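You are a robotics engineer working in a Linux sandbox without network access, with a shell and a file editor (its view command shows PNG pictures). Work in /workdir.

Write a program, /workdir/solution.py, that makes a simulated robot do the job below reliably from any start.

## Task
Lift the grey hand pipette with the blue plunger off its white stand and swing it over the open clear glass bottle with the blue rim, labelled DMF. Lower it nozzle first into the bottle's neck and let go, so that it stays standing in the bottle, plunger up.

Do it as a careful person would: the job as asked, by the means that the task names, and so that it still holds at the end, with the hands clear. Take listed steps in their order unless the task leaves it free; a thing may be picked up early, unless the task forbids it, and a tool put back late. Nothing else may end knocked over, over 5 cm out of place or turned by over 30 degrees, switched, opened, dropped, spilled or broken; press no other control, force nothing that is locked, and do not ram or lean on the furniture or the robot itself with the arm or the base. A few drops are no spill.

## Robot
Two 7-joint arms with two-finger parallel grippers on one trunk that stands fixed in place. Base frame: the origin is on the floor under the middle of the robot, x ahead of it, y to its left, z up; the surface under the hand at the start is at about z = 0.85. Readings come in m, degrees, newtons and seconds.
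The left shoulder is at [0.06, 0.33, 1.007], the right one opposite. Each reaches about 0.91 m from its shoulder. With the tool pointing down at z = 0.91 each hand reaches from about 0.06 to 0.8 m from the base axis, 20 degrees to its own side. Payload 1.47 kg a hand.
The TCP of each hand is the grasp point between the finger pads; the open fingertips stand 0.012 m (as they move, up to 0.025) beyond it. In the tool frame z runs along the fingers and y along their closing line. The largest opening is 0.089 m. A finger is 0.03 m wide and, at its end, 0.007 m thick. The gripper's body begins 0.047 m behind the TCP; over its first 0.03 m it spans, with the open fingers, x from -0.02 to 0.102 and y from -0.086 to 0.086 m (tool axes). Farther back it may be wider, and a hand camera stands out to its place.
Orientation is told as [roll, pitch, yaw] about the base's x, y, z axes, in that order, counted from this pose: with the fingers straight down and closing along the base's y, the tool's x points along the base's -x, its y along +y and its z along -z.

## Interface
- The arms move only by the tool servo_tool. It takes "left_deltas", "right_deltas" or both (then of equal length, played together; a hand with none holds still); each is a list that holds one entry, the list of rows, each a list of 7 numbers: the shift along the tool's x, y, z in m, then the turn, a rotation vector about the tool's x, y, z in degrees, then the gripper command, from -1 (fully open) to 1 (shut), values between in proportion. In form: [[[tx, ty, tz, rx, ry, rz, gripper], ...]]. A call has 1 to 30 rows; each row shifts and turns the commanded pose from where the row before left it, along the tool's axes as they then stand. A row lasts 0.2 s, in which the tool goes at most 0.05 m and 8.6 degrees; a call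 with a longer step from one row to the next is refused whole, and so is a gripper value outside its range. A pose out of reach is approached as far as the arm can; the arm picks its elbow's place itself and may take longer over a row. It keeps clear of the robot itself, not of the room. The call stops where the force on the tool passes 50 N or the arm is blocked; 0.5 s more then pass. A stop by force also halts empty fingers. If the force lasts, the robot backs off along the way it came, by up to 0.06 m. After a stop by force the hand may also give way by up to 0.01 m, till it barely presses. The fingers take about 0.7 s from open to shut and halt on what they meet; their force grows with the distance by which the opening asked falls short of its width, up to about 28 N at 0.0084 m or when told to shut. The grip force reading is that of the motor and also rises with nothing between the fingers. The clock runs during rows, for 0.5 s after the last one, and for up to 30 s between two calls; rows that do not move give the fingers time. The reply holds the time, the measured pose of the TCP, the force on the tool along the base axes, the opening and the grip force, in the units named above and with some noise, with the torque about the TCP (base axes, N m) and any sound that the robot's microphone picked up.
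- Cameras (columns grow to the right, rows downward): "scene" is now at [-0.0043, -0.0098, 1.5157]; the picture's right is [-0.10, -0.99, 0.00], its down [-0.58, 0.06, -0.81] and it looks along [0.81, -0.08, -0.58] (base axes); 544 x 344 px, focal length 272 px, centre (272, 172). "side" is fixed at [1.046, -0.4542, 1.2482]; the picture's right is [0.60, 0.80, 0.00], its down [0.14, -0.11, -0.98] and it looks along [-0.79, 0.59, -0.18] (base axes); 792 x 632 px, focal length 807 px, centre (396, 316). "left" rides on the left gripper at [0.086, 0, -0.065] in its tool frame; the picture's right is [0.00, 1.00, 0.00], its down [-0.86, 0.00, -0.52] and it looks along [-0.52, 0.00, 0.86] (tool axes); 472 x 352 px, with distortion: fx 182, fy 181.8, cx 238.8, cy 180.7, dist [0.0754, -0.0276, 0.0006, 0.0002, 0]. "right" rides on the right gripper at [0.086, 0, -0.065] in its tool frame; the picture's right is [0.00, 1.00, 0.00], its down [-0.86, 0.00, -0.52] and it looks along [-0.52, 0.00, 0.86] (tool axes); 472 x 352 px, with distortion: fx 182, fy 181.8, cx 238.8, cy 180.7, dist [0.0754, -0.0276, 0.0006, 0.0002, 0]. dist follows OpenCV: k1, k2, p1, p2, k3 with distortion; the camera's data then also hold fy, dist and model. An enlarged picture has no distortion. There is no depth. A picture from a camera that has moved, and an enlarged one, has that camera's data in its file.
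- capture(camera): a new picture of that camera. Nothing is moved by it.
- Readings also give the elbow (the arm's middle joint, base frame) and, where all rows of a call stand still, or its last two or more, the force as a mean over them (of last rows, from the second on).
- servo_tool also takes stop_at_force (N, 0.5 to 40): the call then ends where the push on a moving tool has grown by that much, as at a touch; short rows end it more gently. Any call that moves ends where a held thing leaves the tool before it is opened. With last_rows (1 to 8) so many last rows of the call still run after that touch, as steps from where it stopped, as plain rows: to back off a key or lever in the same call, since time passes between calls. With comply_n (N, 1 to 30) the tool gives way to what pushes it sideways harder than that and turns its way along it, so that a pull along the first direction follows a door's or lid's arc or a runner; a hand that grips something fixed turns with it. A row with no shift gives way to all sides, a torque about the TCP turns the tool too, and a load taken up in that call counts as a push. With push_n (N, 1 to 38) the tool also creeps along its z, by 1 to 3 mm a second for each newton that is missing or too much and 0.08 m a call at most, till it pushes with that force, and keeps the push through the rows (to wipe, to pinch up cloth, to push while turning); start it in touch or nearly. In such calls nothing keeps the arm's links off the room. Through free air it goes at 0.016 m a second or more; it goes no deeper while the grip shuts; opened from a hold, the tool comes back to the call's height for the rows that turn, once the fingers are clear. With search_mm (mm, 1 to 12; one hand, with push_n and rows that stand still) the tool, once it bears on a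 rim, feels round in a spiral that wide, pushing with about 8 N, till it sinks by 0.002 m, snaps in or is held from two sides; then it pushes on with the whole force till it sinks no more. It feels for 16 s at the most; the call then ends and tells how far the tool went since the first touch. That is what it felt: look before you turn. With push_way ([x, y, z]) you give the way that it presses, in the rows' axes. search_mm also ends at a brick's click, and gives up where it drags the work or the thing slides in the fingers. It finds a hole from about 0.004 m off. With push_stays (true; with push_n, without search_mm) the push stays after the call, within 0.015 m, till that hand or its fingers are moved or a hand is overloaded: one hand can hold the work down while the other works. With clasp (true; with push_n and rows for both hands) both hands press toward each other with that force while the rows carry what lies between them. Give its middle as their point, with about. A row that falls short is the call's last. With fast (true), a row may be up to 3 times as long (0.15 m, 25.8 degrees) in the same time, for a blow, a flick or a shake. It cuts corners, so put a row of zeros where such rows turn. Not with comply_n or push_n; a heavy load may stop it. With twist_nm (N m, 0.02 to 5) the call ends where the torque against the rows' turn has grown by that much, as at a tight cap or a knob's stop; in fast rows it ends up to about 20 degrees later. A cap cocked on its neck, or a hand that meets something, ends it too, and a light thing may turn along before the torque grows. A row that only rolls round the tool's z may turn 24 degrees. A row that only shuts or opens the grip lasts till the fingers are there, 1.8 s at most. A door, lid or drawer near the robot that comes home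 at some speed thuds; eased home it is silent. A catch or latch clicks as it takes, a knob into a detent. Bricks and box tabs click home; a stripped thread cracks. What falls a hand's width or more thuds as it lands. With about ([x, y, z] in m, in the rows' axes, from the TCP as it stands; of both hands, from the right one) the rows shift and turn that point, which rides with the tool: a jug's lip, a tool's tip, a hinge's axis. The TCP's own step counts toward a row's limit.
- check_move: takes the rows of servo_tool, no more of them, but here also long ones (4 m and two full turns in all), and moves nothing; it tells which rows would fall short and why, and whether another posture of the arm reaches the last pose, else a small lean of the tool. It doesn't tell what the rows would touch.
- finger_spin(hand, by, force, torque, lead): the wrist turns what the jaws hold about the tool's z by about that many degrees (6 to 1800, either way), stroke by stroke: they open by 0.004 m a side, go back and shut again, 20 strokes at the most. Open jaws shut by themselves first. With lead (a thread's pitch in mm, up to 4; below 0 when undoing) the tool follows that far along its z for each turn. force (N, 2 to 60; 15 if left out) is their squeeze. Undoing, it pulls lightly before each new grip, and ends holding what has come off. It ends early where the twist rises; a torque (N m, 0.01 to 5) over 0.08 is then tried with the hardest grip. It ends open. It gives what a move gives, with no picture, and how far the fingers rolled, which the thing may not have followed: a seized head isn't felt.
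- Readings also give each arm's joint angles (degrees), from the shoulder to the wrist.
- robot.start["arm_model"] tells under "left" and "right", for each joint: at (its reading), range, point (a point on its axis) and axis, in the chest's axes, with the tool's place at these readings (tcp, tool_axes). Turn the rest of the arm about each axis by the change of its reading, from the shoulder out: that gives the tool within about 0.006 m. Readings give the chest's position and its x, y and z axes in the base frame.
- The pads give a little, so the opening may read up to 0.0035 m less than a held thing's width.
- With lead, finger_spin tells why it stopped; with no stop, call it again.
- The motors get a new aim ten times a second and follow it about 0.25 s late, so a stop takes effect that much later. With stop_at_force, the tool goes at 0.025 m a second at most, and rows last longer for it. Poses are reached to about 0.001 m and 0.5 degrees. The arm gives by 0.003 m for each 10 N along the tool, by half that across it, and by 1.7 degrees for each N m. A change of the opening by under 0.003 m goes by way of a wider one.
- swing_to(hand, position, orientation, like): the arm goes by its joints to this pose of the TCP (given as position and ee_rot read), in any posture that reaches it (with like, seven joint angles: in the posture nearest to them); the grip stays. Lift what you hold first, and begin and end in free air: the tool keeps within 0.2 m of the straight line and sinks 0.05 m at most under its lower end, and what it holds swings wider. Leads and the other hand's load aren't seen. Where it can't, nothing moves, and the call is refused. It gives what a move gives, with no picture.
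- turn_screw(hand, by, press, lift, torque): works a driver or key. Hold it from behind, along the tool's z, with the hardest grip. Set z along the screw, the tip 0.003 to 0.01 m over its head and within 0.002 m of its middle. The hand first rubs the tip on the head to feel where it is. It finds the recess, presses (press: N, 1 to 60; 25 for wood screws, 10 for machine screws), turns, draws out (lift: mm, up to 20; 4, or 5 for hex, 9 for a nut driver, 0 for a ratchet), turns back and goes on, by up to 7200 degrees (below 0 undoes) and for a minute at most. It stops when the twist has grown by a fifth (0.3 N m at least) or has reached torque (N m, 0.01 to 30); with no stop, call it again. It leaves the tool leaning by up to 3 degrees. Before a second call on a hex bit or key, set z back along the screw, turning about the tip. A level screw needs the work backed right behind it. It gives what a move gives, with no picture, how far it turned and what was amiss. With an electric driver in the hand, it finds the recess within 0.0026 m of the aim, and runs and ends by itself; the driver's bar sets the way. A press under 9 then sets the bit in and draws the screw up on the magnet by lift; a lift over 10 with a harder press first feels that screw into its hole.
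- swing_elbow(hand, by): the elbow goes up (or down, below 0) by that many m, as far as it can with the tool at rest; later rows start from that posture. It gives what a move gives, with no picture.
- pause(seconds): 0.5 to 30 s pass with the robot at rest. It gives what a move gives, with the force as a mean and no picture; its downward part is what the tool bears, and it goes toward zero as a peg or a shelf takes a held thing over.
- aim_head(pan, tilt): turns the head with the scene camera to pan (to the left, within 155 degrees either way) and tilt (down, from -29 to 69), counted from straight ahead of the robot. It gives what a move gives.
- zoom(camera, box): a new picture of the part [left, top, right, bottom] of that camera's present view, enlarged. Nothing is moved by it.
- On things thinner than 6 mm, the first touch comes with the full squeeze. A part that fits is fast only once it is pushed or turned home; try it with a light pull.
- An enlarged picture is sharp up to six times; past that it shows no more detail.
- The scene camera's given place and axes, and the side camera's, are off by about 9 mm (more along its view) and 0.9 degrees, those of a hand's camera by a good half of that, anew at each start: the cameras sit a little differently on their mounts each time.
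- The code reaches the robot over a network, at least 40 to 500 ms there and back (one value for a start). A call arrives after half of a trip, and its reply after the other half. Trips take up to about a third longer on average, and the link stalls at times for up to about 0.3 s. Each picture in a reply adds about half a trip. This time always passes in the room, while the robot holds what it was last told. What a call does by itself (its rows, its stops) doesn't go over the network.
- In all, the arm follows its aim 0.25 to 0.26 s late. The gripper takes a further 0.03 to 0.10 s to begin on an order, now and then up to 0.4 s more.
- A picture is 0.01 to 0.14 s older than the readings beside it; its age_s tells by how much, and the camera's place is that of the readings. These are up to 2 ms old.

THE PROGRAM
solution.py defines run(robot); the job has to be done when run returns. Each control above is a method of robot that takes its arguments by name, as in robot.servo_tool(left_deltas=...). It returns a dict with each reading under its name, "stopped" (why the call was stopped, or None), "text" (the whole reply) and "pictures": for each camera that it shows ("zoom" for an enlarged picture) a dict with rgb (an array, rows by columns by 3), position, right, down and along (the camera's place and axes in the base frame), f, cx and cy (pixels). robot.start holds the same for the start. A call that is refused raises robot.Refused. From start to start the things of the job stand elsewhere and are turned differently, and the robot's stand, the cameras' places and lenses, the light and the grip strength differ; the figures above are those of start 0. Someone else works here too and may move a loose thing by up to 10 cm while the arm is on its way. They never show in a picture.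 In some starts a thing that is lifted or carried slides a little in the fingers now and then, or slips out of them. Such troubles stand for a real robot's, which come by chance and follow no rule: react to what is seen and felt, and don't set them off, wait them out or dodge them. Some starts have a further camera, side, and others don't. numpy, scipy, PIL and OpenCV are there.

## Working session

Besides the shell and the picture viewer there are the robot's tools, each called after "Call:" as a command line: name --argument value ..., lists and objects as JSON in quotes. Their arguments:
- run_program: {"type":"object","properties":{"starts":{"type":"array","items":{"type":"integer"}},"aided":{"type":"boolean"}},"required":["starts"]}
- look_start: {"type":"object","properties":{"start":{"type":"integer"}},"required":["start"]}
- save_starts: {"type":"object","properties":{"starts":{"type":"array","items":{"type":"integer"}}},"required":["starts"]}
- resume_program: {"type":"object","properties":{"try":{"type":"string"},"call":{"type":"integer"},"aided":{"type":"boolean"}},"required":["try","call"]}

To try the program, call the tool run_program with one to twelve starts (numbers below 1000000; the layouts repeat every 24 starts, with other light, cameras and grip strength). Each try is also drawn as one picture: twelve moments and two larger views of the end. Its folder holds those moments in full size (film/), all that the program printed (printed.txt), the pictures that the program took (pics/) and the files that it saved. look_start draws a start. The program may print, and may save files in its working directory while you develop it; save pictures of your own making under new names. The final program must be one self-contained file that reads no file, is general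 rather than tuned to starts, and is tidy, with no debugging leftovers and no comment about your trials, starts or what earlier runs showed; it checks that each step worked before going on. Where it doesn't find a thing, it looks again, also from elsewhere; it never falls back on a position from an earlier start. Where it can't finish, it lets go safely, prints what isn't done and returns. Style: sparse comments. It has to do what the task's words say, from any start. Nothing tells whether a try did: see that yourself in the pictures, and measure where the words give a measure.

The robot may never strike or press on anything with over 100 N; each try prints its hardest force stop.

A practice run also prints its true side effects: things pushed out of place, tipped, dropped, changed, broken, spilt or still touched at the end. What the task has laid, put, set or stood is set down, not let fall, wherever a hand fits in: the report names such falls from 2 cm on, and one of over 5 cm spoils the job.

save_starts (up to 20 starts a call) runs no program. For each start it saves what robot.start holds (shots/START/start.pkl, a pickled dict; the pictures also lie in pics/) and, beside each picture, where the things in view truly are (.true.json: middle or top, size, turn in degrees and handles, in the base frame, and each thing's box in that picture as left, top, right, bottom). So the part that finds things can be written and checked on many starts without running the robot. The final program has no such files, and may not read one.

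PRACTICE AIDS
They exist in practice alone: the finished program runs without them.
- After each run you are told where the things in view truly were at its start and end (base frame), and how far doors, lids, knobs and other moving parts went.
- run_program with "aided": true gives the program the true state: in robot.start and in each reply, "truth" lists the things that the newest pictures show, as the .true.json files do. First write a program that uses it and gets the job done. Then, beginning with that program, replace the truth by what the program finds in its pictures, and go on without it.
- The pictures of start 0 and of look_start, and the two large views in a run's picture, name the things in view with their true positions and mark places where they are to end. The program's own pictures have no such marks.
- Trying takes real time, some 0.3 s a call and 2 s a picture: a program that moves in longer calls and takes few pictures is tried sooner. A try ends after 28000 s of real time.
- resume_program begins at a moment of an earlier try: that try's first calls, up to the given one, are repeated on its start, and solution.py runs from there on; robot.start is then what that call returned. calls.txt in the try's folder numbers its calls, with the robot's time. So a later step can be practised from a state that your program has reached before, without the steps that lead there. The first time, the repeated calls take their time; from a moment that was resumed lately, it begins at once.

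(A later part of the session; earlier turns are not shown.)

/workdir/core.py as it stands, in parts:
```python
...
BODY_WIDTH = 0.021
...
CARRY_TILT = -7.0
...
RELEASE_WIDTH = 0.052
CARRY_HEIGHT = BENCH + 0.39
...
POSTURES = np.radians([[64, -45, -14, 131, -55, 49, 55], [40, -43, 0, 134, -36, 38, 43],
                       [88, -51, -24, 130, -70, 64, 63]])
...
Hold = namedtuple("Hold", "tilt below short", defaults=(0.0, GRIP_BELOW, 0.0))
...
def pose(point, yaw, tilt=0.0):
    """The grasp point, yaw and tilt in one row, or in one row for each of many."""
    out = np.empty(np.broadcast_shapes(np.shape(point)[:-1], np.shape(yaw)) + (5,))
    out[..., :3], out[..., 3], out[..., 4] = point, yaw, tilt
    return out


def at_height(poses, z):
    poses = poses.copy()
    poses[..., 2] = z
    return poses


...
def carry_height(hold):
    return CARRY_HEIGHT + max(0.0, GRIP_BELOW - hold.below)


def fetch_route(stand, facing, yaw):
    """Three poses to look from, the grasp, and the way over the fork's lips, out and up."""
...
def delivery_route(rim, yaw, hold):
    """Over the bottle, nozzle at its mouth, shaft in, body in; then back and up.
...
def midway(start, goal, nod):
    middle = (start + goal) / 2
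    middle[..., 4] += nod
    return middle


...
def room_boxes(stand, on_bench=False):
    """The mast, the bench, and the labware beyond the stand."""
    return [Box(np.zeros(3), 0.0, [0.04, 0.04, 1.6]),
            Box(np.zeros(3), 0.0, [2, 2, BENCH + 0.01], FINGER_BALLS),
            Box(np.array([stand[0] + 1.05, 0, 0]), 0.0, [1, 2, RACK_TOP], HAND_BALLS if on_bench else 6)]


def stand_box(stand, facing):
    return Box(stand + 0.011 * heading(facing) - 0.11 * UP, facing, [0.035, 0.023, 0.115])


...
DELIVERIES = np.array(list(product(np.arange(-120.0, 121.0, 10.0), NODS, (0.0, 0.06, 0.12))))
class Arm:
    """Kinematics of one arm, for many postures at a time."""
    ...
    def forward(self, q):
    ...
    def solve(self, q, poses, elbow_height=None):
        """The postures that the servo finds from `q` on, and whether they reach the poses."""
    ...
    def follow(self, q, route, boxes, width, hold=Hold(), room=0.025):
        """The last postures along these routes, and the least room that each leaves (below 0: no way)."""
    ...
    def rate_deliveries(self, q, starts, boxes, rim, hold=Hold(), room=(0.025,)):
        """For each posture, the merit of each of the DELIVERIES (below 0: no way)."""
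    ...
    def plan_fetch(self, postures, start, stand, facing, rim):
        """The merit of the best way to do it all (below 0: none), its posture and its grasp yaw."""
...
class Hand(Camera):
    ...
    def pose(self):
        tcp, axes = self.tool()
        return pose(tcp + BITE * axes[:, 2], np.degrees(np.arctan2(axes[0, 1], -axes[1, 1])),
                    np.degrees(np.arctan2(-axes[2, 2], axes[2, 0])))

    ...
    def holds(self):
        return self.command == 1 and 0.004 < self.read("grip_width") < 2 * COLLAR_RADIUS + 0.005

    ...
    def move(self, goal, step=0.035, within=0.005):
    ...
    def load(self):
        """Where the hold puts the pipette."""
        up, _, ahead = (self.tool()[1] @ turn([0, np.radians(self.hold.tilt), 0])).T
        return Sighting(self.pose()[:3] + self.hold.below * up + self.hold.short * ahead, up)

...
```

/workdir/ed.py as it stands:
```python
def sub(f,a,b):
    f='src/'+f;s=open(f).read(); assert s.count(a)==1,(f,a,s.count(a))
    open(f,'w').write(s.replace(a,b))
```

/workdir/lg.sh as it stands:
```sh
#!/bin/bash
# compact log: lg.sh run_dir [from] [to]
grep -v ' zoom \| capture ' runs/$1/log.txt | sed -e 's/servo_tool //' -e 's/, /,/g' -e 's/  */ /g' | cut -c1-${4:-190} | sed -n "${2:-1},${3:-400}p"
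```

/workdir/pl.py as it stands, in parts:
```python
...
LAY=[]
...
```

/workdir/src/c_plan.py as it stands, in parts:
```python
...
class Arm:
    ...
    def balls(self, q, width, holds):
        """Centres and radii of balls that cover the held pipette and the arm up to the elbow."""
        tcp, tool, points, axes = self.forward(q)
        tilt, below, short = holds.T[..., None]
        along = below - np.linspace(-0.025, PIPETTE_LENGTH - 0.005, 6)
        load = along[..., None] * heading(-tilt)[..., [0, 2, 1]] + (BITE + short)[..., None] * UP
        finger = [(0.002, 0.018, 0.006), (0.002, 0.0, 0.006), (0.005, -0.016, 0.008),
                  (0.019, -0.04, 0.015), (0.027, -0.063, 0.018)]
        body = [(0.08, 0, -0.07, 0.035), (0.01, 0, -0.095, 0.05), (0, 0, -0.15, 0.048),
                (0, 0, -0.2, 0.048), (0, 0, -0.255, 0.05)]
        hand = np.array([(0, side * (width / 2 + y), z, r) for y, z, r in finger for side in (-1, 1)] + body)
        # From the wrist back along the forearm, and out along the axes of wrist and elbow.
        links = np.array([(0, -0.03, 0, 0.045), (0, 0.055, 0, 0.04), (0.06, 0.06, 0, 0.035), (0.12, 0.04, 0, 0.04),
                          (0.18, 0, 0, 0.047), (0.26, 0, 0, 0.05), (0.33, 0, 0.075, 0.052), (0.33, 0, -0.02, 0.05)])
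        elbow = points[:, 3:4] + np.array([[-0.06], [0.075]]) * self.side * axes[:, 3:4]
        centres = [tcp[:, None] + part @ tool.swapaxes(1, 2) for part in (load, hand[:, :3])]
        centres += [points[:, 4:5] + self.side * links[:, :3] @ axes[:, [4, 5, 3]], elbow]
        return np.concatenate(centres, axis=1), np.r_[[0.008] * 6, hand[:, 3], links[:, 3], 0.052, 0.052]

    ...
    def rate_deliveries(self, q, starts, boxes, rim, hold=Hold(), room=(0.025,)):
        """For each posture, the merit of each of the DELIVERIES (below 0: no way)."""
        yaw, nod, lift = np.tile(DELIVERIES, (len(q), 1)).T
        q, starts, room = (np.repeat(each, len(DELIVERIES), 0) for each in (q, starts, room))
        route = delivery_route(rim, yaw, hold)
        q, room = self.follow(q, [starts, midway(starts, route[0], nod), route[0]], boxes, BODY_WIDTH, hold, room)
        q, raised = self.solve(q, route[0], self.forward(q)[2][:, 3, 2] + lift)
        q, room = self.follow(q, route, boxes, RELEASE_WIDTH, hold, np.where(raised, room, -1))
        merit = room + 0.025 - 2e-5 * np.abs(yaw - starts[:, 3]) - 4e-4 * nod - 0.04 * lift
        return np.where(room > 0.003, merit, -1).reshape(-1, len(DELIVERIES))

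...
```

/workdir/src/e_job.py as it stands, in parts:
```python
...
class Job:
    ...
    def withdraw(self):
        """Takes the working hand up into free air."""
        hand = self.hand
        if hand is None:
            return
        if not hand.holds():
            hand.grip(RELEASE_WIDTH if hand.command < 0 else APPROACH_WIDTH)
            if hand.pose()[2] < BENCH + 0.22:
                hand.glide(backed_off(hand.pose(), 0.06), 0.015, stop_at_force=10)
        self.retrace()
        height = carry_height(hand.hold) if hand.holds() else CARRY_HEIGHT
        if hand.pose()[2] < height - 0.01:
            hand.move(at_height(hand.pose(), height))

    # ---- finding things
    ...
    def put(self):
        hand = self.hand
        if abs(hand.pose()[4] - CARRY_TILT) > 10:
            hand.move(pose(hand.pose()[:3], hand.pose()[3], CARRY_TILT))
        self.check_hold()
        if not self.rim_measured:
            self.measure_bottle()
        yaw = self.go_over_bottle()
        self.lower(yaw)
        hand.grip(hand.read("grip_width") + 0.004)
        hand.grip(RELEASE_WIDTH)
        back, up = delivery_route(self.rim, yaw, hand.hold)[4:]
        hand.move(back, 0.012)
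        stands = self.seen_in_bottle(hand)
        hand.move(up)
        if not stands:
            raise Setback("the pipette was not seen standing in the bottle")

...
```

```bash
cd /workdir && cat > /tmp/d1.py <<'E'
import sys; sys.path.insert(0,'/workdir')
from core import *
from pl import LAY,st
np.set_printoptions(precision=3,suppress=True,linewidth=200)
A=[Arm(st,h) for h in('left','right')]
a=A[1];print(np.degrees(a.limits).T)
S=np.array([.5502,-.1201,1.0643]);B=np.array([.6599,-.1303,.992])
q=np.radians([[128,-76,-77,82,12,56,-77]]);s=pose([.6615,-.1537,1.2414],91.6,-7)
q,_=a.solve(q,s[None]);print(np.degrees(q))
bx=room_boxes(S)+[stand_box(S,1.)]
for H in (Hold(),Hold(-4.1,.012,-.038),Hold(0,.012,-.038),Hold(0,.015,-.012)):
    M=a.rate_deliveries(q,s[None],bx,B,H)[0];print(H,M.max(),DELIVERIES[M>0].tolist()[:14])
H=Hold(-4.1,.012,-.038)
for yaw in (50,60,70,80,90,100,110,120):
  r=delivery_route(B,float(yaw),H)
  for lift in(0,.06):
    qq,room=a.follow(q,[s,r[0]],bx,BODY_WIDTH,H);qq,ok=a.solve(qq,r[0][None],a.forward(qq)[2][:,3,2]+lift);o=f'{yaw} {lift} {room[0]*1e3:.0f} {ok} '
    for p0,p1 in zip(r,r[1:]):
        o+=' | '
        for b in ([],[bx[2]],[bx[3]]):
            q2,room=a.follow(qq,[p0,p1],b,RELEASE_WIDTH,H);o+=f'{room[0]*1e3:.0f} '
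        qq=a.follow(qq,[p0,p1],[],RELEASE_WIDTH,H)[0]
    print(o,np.degrees(qq).round())
E
python /tmp/d1.py
```

```text
[[-175. -116. -175.   -3. -175.  -95. -175.]
 [ 175.  118.  175.  170.  175.  178.  175.]]
[[129.346 -75.711 -77.233  79.89   11.498  58.473 -76.999]]
Hold(tilt=0.0, below=0.031, short=0.0) 0.033217348638573695 [[80.0, 0.0, 0.0], [80.0, 0.0, 0.06], [80.0, 0.0, 0.12], [80.0, 25.0, 0.0], [80.0, 25.0, 0.06], [80.0, 25.0, 0.12], [80.0, 45.0, 0.0], [80.0, 45.0, 0.06], [80.0, 45.0, 0.12], [90.0, 0.0, 0.06], [90.0, 0.0, 0.12], [90.0, 25.0, 0.06], [90.0, 25.0, 0.12], [90.0, 45.0, 0.06]]
Hold(tilt=-4.1, below=0.012, short=-0.038) -1.0 []
Hold(tilt=0, below=0.012, short=-0.038) 0.026579994645323228 [[100.0, 0.0, 0.06], [100.0, 25.0, 0.06]]
Hold(tilt=0, below=0.015, short=-0.012) 0.0313938403572116 [[90.0, 0.0, 0.06], [90.0, 0.0, 0.12], [90.0, 25.0, 0.06], [90.0, 25.0, 0.12], [100.0, 0.0, 0.06], [100.0, 25.0, 0.06]]
50 0 25 [ True]  | 25 25 25  | 25 25 -2  | 25 13 -12  | 25 18 -18  | 25 25 7  [[ 97. -54. -65. 125.  21.   1. -69.]]
50 0.06 25 [ True]  | 17 17 17  | 4 4 -2  | 3 3 -12  | 5 5 -18  | 25 25 7  [[  88.  -38.  -62.  119.   70.   14. -104.]]
60 0 25 [ True]  | 25 25 25  | 25 25 -2  | 25 12 -14  | 25 15 -8  | 25 25 15  [[101. -59. -70. 117.  17.  17. -70.]]
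60 0.06 25 [ True]  | 25 25 25  | 25 25 -2  | 25 12 -14  | 25 15 -8  | 25 25 15  [[ 93. -40. -71. 113.  55.  28. -96.]]
70 0 25 [ True]  | 25 25 25  | 25 25 -2  | 25 12 -14  | 25 14 -4  | 25 25 24  [[107. -63. -74. 106.  13.  33. -72.]]
70 0.06 25 [ True]  | 25 25 25  | 25 25 -2  | 25 12 -14  | 25 14 -4  | 25 25 24  [[103. -46. -80. 104.  42.  40. -90.]]
80 0 25 [ True]  | 25 25 25  | 25 25 1  | 25 12 -10  | 25 14 5  | 25 25 25  [[115. -65. -77.  92.  11.  49. -73.]]
80 0.06 25 [ True]  | 25 25 25  | 25 25 1  | 25 12 -10  | 25 14 5  | 25 25 25  [[113. -50. -88.  91.  35.  55. -86.]]
90 0 25 [ True]  | 25 25 25  | 25 3 8  | 25 -10 -2  | 25 -20 15  | 25 10 25  [[127. -68. -81.  74.   9.  67. -73.]]
90 0.06 25 [ True]  | 25 25 25  | 25 25 8  | 25 4 -2  | 25 5 15  | 25 25 25  [[127. -53. -97.  73.  31.  72. -84.]]
100 0 25 [ True]  | 25 25 25  | 25 -2 12  | 25 -16 4  | 25 -28 24  | 25 6 25  [[145. -70. -84.  45.   6.  89. -72.]]
100 0.06 25 [ True]  | 25 25 25  | 25 21 12  | 25 -6 4  | 25 -5 24  | 25 25 25  [[ 146.  -59. -109.   44.   31.   93.  -80.]]
110 0 25 [ True]  | 25 25 25  | 25 -9 16  | 25 -21 7  | 25 -30 24  | -1000 -1000 -1000  [[156. -81. -89.  28.   2. 105. -82.]]
110 0.06 25 [False]  | -1 -1 -1  | -2 -2 -2  | -8 -8 -8  | -12 -12 -12  | -1000 -1000 -1000  [[ 169.  -74. -178.   20.   82.  119.  -97.]]
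120 0 -1000 [False]  | -1000 -1000 -1000  | -1000 -1000 -1000  | 25 -30 5  | -1000 -1000 -1000  | -1000 -1000 -1000  [[169. -86. -83.  12.  -7. 119. -86.]]
120 0.06 -1000 [False]  | -1000 -1000 -1000  | -1000 -1000 -1000  | -5 -33 -5  | -1000 -1000 -1000  | -1000 -1000 -1000  [[170. -88. -31.  11. -55. 122. -81.]]
```

```bash
cd /workdir && nproc && cat > /tmp/d2.py <<'E'
import sys; sys.path.insert(0,'/workdir')
from core import *
from pl import LAY,st
from multiprocessing import Pool
A=[Arm(st,h) for h in('left','right')]
HS=[Hold(),Hold(0,.015,-.012),Hold(-4,.012,-.038),Hold(0,-.036,-.024)]
def f(n):
    S,B=LAY[n];S=np.r_[S,1.0645];B=np.r_[B,.992]
    s0=[pose([.43,.1*s,1.25],-15.*s,30.) for s in(1,-1)]
    plans=[a.plan_fetch(POSTURES,s,S,0.,B) for a,s in zip(A,s0)]
    b=int(plans[1][0]>plans[0][0]+.003);m,p,y=plans[b];a=A[b];s=s0[b]
    r=fetch_route(S,0.,y);q,_=a.follow(p[None],[s]+r,[],.045)
    bx=room_boxes(S)+[stand_box(S,0.)]
    M=a.rate_deliveries(q,r[-1][None],bx,B)[0];yaw,nod,lift=DELIVERIES[M.argmax()]
    over=delivery_route(B,yaw,Hold())[0];q2,_=a.follow(q,[r[-1],midway(r[-1],over,nod),over],[],.02)
    o=f'{n:2d} {"LR"[b]} {int(np.degrees(p[0])):3d} {yaw:4.0f},{nod:2.0f},{lift:.2f}'
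    for H in HS:
        o+=' |'
        for qq,s_ in((q,r[-1]),(q2,over)):
            top=at_height(s_,carry_height(H));q3,_=a.follow(qq,[s_,top],[],.02,H)
            o+=' %3.0f'%max(-1,a.rate_deliveries(q3,top[None],bx,B,H).max()*1e3)
        o+=' %3.0f'%max(-1,a.rate_deliveries(POSTURES,np.tile(s,(3,1)),bx,B,H,room=[.025]*3).max()*1e3)
    return o
print('\n'.join(Pool(2).map(f,[int(a) for a in sys.argv[1:]] or range(24))))
E
time OMP_NUM_THREADS=1 python /tmp/d2.py; python - <<'E'
import json,glob
for t in json.load(open('/workdir/shots/4/pics/000_scene.true.json'))['things']:
    print({k:v for k,v in t.items() if k!='box'})
E
```

```text
2
 0 L  64  -10, 0,0.00 |  36  36  36 |  44  45  44 |  37  37  37 |  50  50  50
 1 L  88   30, 0,0.00 |  49  50  50 |  49  50  50 |  49  50  49 |  50  50  50
 2 L  40    0, 0,0.00 |  36  36  36 |  45  45  44 |  37  37  37 |  50  50  50
 3 L  40    0, 0,0.00 |  36  36  36 |  45  45  44 |  37  37  37 |  50  50  50
 4 L  64 -100,45,0.00 |  15  35  23 |  13  33  14 |  -1  -1  -1 |  -1  -1  -1
 5 L  64  -20, 0,0.00 |  39  40  40 |  36  37  45 |  38  38  40 |  42  42  49
 6 R  64  -40, 0,0.00 |  35  36  35 |  44  45  43 |  36  37  36 |  49  50  39
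 7 L  64    0, 0,0.00 |  50  50  50 |  50  50  50 |  50  50  50 |  50  50  50
 8 L  40    0, 0,0.00 |  36  36  36 |  45  45  44 |  37  37  37 |  50  50  50
 9 L  40  -20, 0,0.00 |  35  36  36 |  44  45  44 |  36  37  37 |  50  50  50
10 L  40    0, 0,0.00 |  36  36  36 |  45  45  44 |  37  37  37 |  50  50  50
11 L  40    0, 0,0.00 |  36  36  36 |  45  45  44 |  37  37  37 |  50  50  50
12 L  40    0, 0,0.00 |  36  36  36 |  45  45  44 |  37  37  37 |  50  50  50
13 L  40  -80,25,0.12 |  19  -1  31 |  22  -1  32 |  19  -1  25 |  29  -1  30
14 L  64    0, 0,0.00 |  36  36  36 |  45  45  44 |  37  37  37 |  50  50  50
15 L  40    0, 0,0.00 |  36  36  36 |  45  45  44 |  37  37  37 |  50  50  50
16 L  40  -30, 0,0.00 |  35  36  35 |  44  45  44 |  -1  -1  24 |  49  50  50
17 R  88  -60, 0,0.00 |  35  36  34 |  44  45  43 |  36  37  35 |  49  50  45
18 R  64  -30, 0,0.00 |  36  36  35 |  44  45  44 |  37  37  36 |  50  50  49
19 L  40  -20, 0,0.00 |  35  35  35 |  38  38  41 |  36  36  36 |  40  40  50
20 L  40  -10, 0,0.00 |  36  36  36 |  45  45  45 |  37  37  37 |  50  50  50
21 L  40  -10, 0,0.00 |  36  36  36 |  45  45  45 |  37  37  37 |  50  50  50
22 L  40    0, 0,0.00 |  36  36  36 |  45  45  44 |  37  37  37 |  50  50  50
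23 L  40    0, 0,0.00 |  36  36  35 |  45  45  44 |  37  37  37 |  50  50  50
{'name': 'hand pipette', 'centre': [0.55, -0.12, 0.985], 'size': [0.034, 0.034, 0.183], 'yaw': -90.0, 'tilt': 180, 'foot_top_z': [0.894, 1.077]}
{'name': 'glass bottle', 'centre': [0.659, -0.132, 0.921], 'size': [0.07, 0.07, 0.143], 'yaw': -2.0, 'tilt': 0, 'foot_top_z': [0.85, 0.993]}
{'name': 'pipette plunger', 'centre': [0.55, -0.12, 1.096], 'handles': [[0.55, -0.12, 1.099]], 'moves': 'slides', 'axis': [0.0, 0.0, -1.0], 'now': -0.0, 'shut_open': [0.0, 0.014]}
{'name': 'pipette stand', 'centre': [0.55, -0.12, 0.959], 'size': [0.1, 0.12, 0.219], 'yaw': -90.0, 'tilt': 0, 'foot_top_z': [0.85, 1.069]}
real	1m50.713s
user	3m34.507s
sys	0m0.598s
```

```bash
cd /workdir && sed -e 's/^HS=.*/HS=[Hold(0,.006),Hold(0,-.01,-.012),Hold(-4,-.013,-.038),Hold(0,-.061,-.024)]/' /tmp/d2.py > /tmp/d3.py && OMP_NUM_THREADS=1 python /tmp/d3.py 4 13 16 17; ls -d runs/*_start{13,37,109,4,28,100,1012,16} 2>/dev/null | tr '\n' ' '
```

```text
 4 L  64 -100,45,0.00 |  17  37  22 |  13  33  13 |  -1  -1  -1 |  33  -1  40
13 L  40  -80,25,0.12 |  27  -1  37 |  27  -1  30 |  16  -1  27 |  39  -1  48
16 L  40  -30, 0,0.00 |  49  50  50 |  49  50  50 |  -1  -1  -1 |  50  50  50
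17 R  88  -60, 0,0.00 |  47  48  46 |  49  50  42 |  47  49  46 |  50  50  46
runs/005_start4 runs/007_start28 runs/007_start37 runs/008_start100 runs/008_start109 runs/009_start1012 runs/010_start1012 runs/010_start13 runs/012_start28 runs/019_start4 runs/020_start13 runs/027_start16 
```

```bash
cd /workdir && cat > /tmp/d4.py <<'E'
import sys; sys.path.insert(0,'/workdir')
from core import *
from pl import LAY,st
A=[Arm(st,h) for h in('left','right')]
def f(n,H,yaws):
    S,B=LAY[n];S=np.r_[S,1.0645];B=np.r_[B,.992];print(n,S,B,H)
    s0=[pose([.43,.1*s,1.25],-15.*s,30.) for s in(1,-1)]
    plans=[a.plan_fetch(POSTURES,s,S,0.,B) for a,s in zip(A,s0)]
    b=int(plans[1][0]>plans[0][0]+.003);m,p,y=plans[b];a=A[b];s=s0[b]
    r0=fetch_route(S,0.,y);q,_=a.follow(p[None],[s]+r0,[],.045)
    bx=room_boxes(S)+[stand_box(S,0.)]
    for yaw in yaws:
      r=delivery_route(B,float(yaw),H)
      for nod,lift in((0,0),(45,0),(45,.06)):
        qq,room=a.follow(q,[r0[-1],midway(r0[-1],r[0],nod),r[0]],bx,BODY_WIDTH,H);qq,ok=a.solve(qq,r[0][None],a.forward(qq)[2][:,3,2]+lift);o=f'{yaw} {nod} {lift} {room[0]*1e3:.0f} {ok} '
        for p0,p1 in zip(r,r[1:]):
            o+=' | '
            for b in ([],[bx[2]],[bx[3]]):
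                q2,room=a.follow(qq,[p0,p1],b,RELEASE_WIDTH,H);o+=f'{room[0]*1e3:.0f} '
            qq=a.follow(qq,[p0,p1],[],RELEASE_WIDTH,H)[0]
        print(o)
f(16,Hold(-4,-.013,-.038),(-10,-30,-50,-70))
f(4,Hold(-4,-.013,-.038),(-90,-100,-110))
E
python /tmp/d4.py; ./lg.sh 020_start13 1 100 130 | grep -v '# find\|# watch' | tail -22
```

```text
16 [ 0.5   -0.17   1.065] [ 0.739 -0.173  0.992] Hold(tilt=-4, below=-0.013, short=-0.038)
-10 0 0 -8 [False]  | 25 25 25  | 25 25 -20  | 25 25 -33  | 25 25 -39  | 25 25 -12 
-10 45 0 -1000 [False]  | 25 25 25  | 25 25 -20  | 25 25 -33  | 25 25 -39  | 25 25 -12 
-10 45 0.06 -1000 [False]  | 25 25 25  | 25 25 -20  | 25 25 -33  | 25 25 -39  | 25 25 -12 
-30 0 0 -8 [False]  | -1000 -1000 -1000  | -1000 -1000 -1000  | 25 25 25  | -1000 -1000 -1000  | -13 -13 -13 
-30 45 0 -1000 [False]  | 1 1 1  | -1 -1 -1  | -1 -7 -1  | -34 -34 -34  | -76 -76 -76 
-30 45 0.06 -1000 [False]  | -1000 -1000 -1000  | -1000 -1000 -1000  | 25 25 25  | -1000 -1000 -1000  | -13 -13 -13 
-50 0 0 -8 [False]  | -161 -161 -161  | -1000 -1000 -1000  | -104 -104 -104  | -91 -91 -91  | -82 -82 -82 
-50 45 0 -1000 [False]  | -5 -5 -5  | -7 -7 -7  | -7 -11 -7  | -36 -36 -36  | -76 -76 -76 
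-50 45 0.06 -1000 [False]  | -18 -18 -18  | -37 -37 -37  | -35 -35 -35  | -45 -45 -45  | -72 -72 -72 
-70 0 0 -8 [False]  | -1000 -1000 -1000  | -178 -178 -178  | -178 -178 -178  | -198 -198 -198  | -221 -221 -221 
-70 45 0 -1000 [False]  | -1000 -1000 -1000  | 2 2 2  | 3 -8 3  | -24 -24 -24  | -57 -57 -57 
-70 45 0.06 -1000 [False]  | -1000 -1000 -1000  | -19 -19 -19  | -16 -35 -16  | -11 -38 -11  | -13 -35 -13 
4 [ 0.55  -0.12   1.065] [ 0.659 -0.132  0.992] Hold(tilt=-4, below=-0.013, short=-0.038)
-90 0 0 -4 [False]  | -155 -155 -155  | -151 -151 -151  | -155 -155 -155  | -159 -159 -159  | -163 -163 -163 
-90 45 0 25 [ True]  | 25 25 25  | 25 25 24  | 25 25 -2  | 25 25 3  | 25 25 25 
-90 45 0.06 25 [False]  | 25 25 25  | 25 25 24  | 25 25 -2  | 25 25 3  | 25 25 25 
-100 0 0 -3 [False]  | -166 -166 -166  | -144 -144 -144  | -149 -149 -149  | -154 -154 -154  | -158 -158 -158 
-100 45 0 -1000 [False]  | 25 25 25  | 25 25 25  | 25 20 -4  | 25 24 9  | 25 25 25 
-100 45 0.06 -1000 [False]  | 25 25 25  | 25 25 25  | 25 25 -4  | 25 25 9  | 25 25 25 
-110 0 0 -14 [False]  | -1000 -1000 -1000  | -1000 -1000 -1000  | -1000 -1000 -1000  | -177 -177 -177  | -1000 -1000 -1000 
-110 45 0 -1000 [False]  | -1000 -1000 -1000  | -1000 -1000 -1000  | -1000 -1000 -1000  | -1000 -1000 -1000  | -1000 -1000 -1000 
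-110 45 0.06 -1000 [False]  | -1000 -1000 -1000  | -1000 -1000 -1000  | -1000 -1000 -1000  | -1000 -1000 -1000  | -1000 -1000 -1000 
43 t=61.1 l [0.4898,-0.1213,1.0385] [15.7,89.9,-164.3] q[24,23,47,117,-117,85,132] F[0.5,-0.2,-0.8] w0.0203 28.4 
44 t=62.9 l [0.4883,-0.1205,1.0582] [180.0,82.7,0.0] q[27,24,45,118,-122,91,133] F[-0.1,-0.2,-0.6] w0.0203 28.1 
45 t=65.5 l [0.4909,-0.1203,1.2404] [179.7,83.3,-0.2] q[21,6,47,107,-109,73,114] F[-0.7,-0.5,-0.6] w0.0203 27.6 
 # hold 0.506 0.031 0.0
 # delivery 0.021 -80.0 25.0 0.12
47 t=70.2 l [0.5819,-0.103,1.2417] [-0.4,72.0,139.6] q[-17,8,55,104,-41,-1,34] F[-0.2,0.6,-0.3] w0.0203 28.4 
48 t=73.8 l [0.6732,-0.0859,1.2401] [-179.0,83.0,-79.0] q[-18,92,116,79,-46,26,-45] F[0.3,0.0,-0.2] w0.0203 28.3 
 # hold 0.614 0.031 -0.0
 # delivery 0.033 -80.0 0.0 0.12
50 t=77.2 swing_elbow l [0.6736,-0.086,1.2402] [-178.6,83.0,-78.6] q[-25,64,92,81,29,22,-91] F[-0.1,0.0,-0.7] w0.0203 27.8 
51 t=79.4 l [0.6702,-0.0861,1.1525] [177.3,83.1,-82.7] q[-28,74,94,90,28,17,-100] F[0.4,0.5,-1.9] w0.0203 28.1 
52 t=81.0 l [0.6731,-0.0858,1.1509] [-178.8,83.0,-78.8] q[-27,74,93,89,28,18,-100] F[0.2,0.1,-1.2] w0.0203 28.4 
 # hold 0.425 0.031 -0.0
 # aim [-2.2825 0.6472 -0.1414]
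58 t=89.2 l [0.6756,-0.108,1.0711] [-15.8,89.7,84.2] q[-24,74,86,88,25,17,-100] F[0.4,0.2,0.1] w0.0203 28.3 
 # hold 0.393 0.031 0.0
 # aim [ 0.0368 -0.6192 0.001 ]
60 t=93.8 l [0.6783,-0.1102,1.0123] [1.6,81.6,101.4] q[-22,71,79,88,23,17,-96] F[-0.4,0.0,-0.9] w0.0203 27.9 
61 t=95.3 l [0.6784,-0.1101,1.0123] [1.6,81.6,101.5] q[-22,71,79,88,23,17,-96] F[-0.3,0.3,-1.4] w0.0244 0.1 
62 t=97.1 l [0.6784,-0.1102,1.0124] [1.5,81.6,101.4] q[-22,71,79,88,23,17,-96] F[0.7,-0.1,-0.2] w0.0515 0.1 
63 t=99.6 l [0.6655,-0.0511,1.0234] [-1.5,81.7,98.5] q[-33,68,81,98,26,19,-99] F[-0.4,-0.7,0.6] w0.0515 0.1 
65 t=103.1 l [0.6668,-0.0492,1.237] [1.8,81.6,101.8] q[-30,48,82,80,26,33,-75] F[-0.6,0.0,0.2] w0.0515 0.0 
```

```bash
cd /workdir && cp -r src src_v4 && python - <<'E'
from ed import sub
sub('e_job.py','''        if abs(hand.pose()[4] - CARRY_TILT) > 10:
            hand.move(pose(hand.pose()[:3], hand.pose()[3], CARRY_TILT))
''','')
sub('e_job.py','''        height = carry_height(hand.hold) if hand.holds() else CARRY_HEIGHT
        if hand.pose()[2] < height - 0.01:
            hand.move(at_height(hand.pose(), height))
''','''        height = carry_height(hand.hold) if hand.holds() else max(CARRY_HEIGHT, hand.pose()[2])
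        if abs(hand.pose()[2] - height) > 0.015:
            hand.move(at_height(hand.pose(), height))
''')
sub('c_plan.py','(0.027, -0.063, 0.018)]','(0.024, -0.063, 0.018)]')
sub('c_plan.py','np.where(room > 0.003, merit, -1)','np.where(room > 0.001, merit, -1)')
E
./build.sh && OMP_NUM_THREADS=1 python /tmp/d2.py 4 13 16 17 5
```

```text
 4 L  64 -100,45,0.00 |  15  35  23 |  13  33  21 |  -1  -1  -1 |  -1  -1  -1
13 L  64  -70,25,0.12 |  19  -1  32 |  25  -1  35 |  20  -1  28 |  25  -1  33
16 L  40  -30, 0,0.00 |  35  36  35 |  44  45  44 |  -1  -1  24 |  49  50  50
17 R  88  -60, 0,0.00 |  35  36  34 |  44  45  43 |  36  37  35 |  49  50  45
 5 L  40  -20, 0,0.00 |  40  41  41 |  44  45  45 |  40  41  41 |  45  45  50
```

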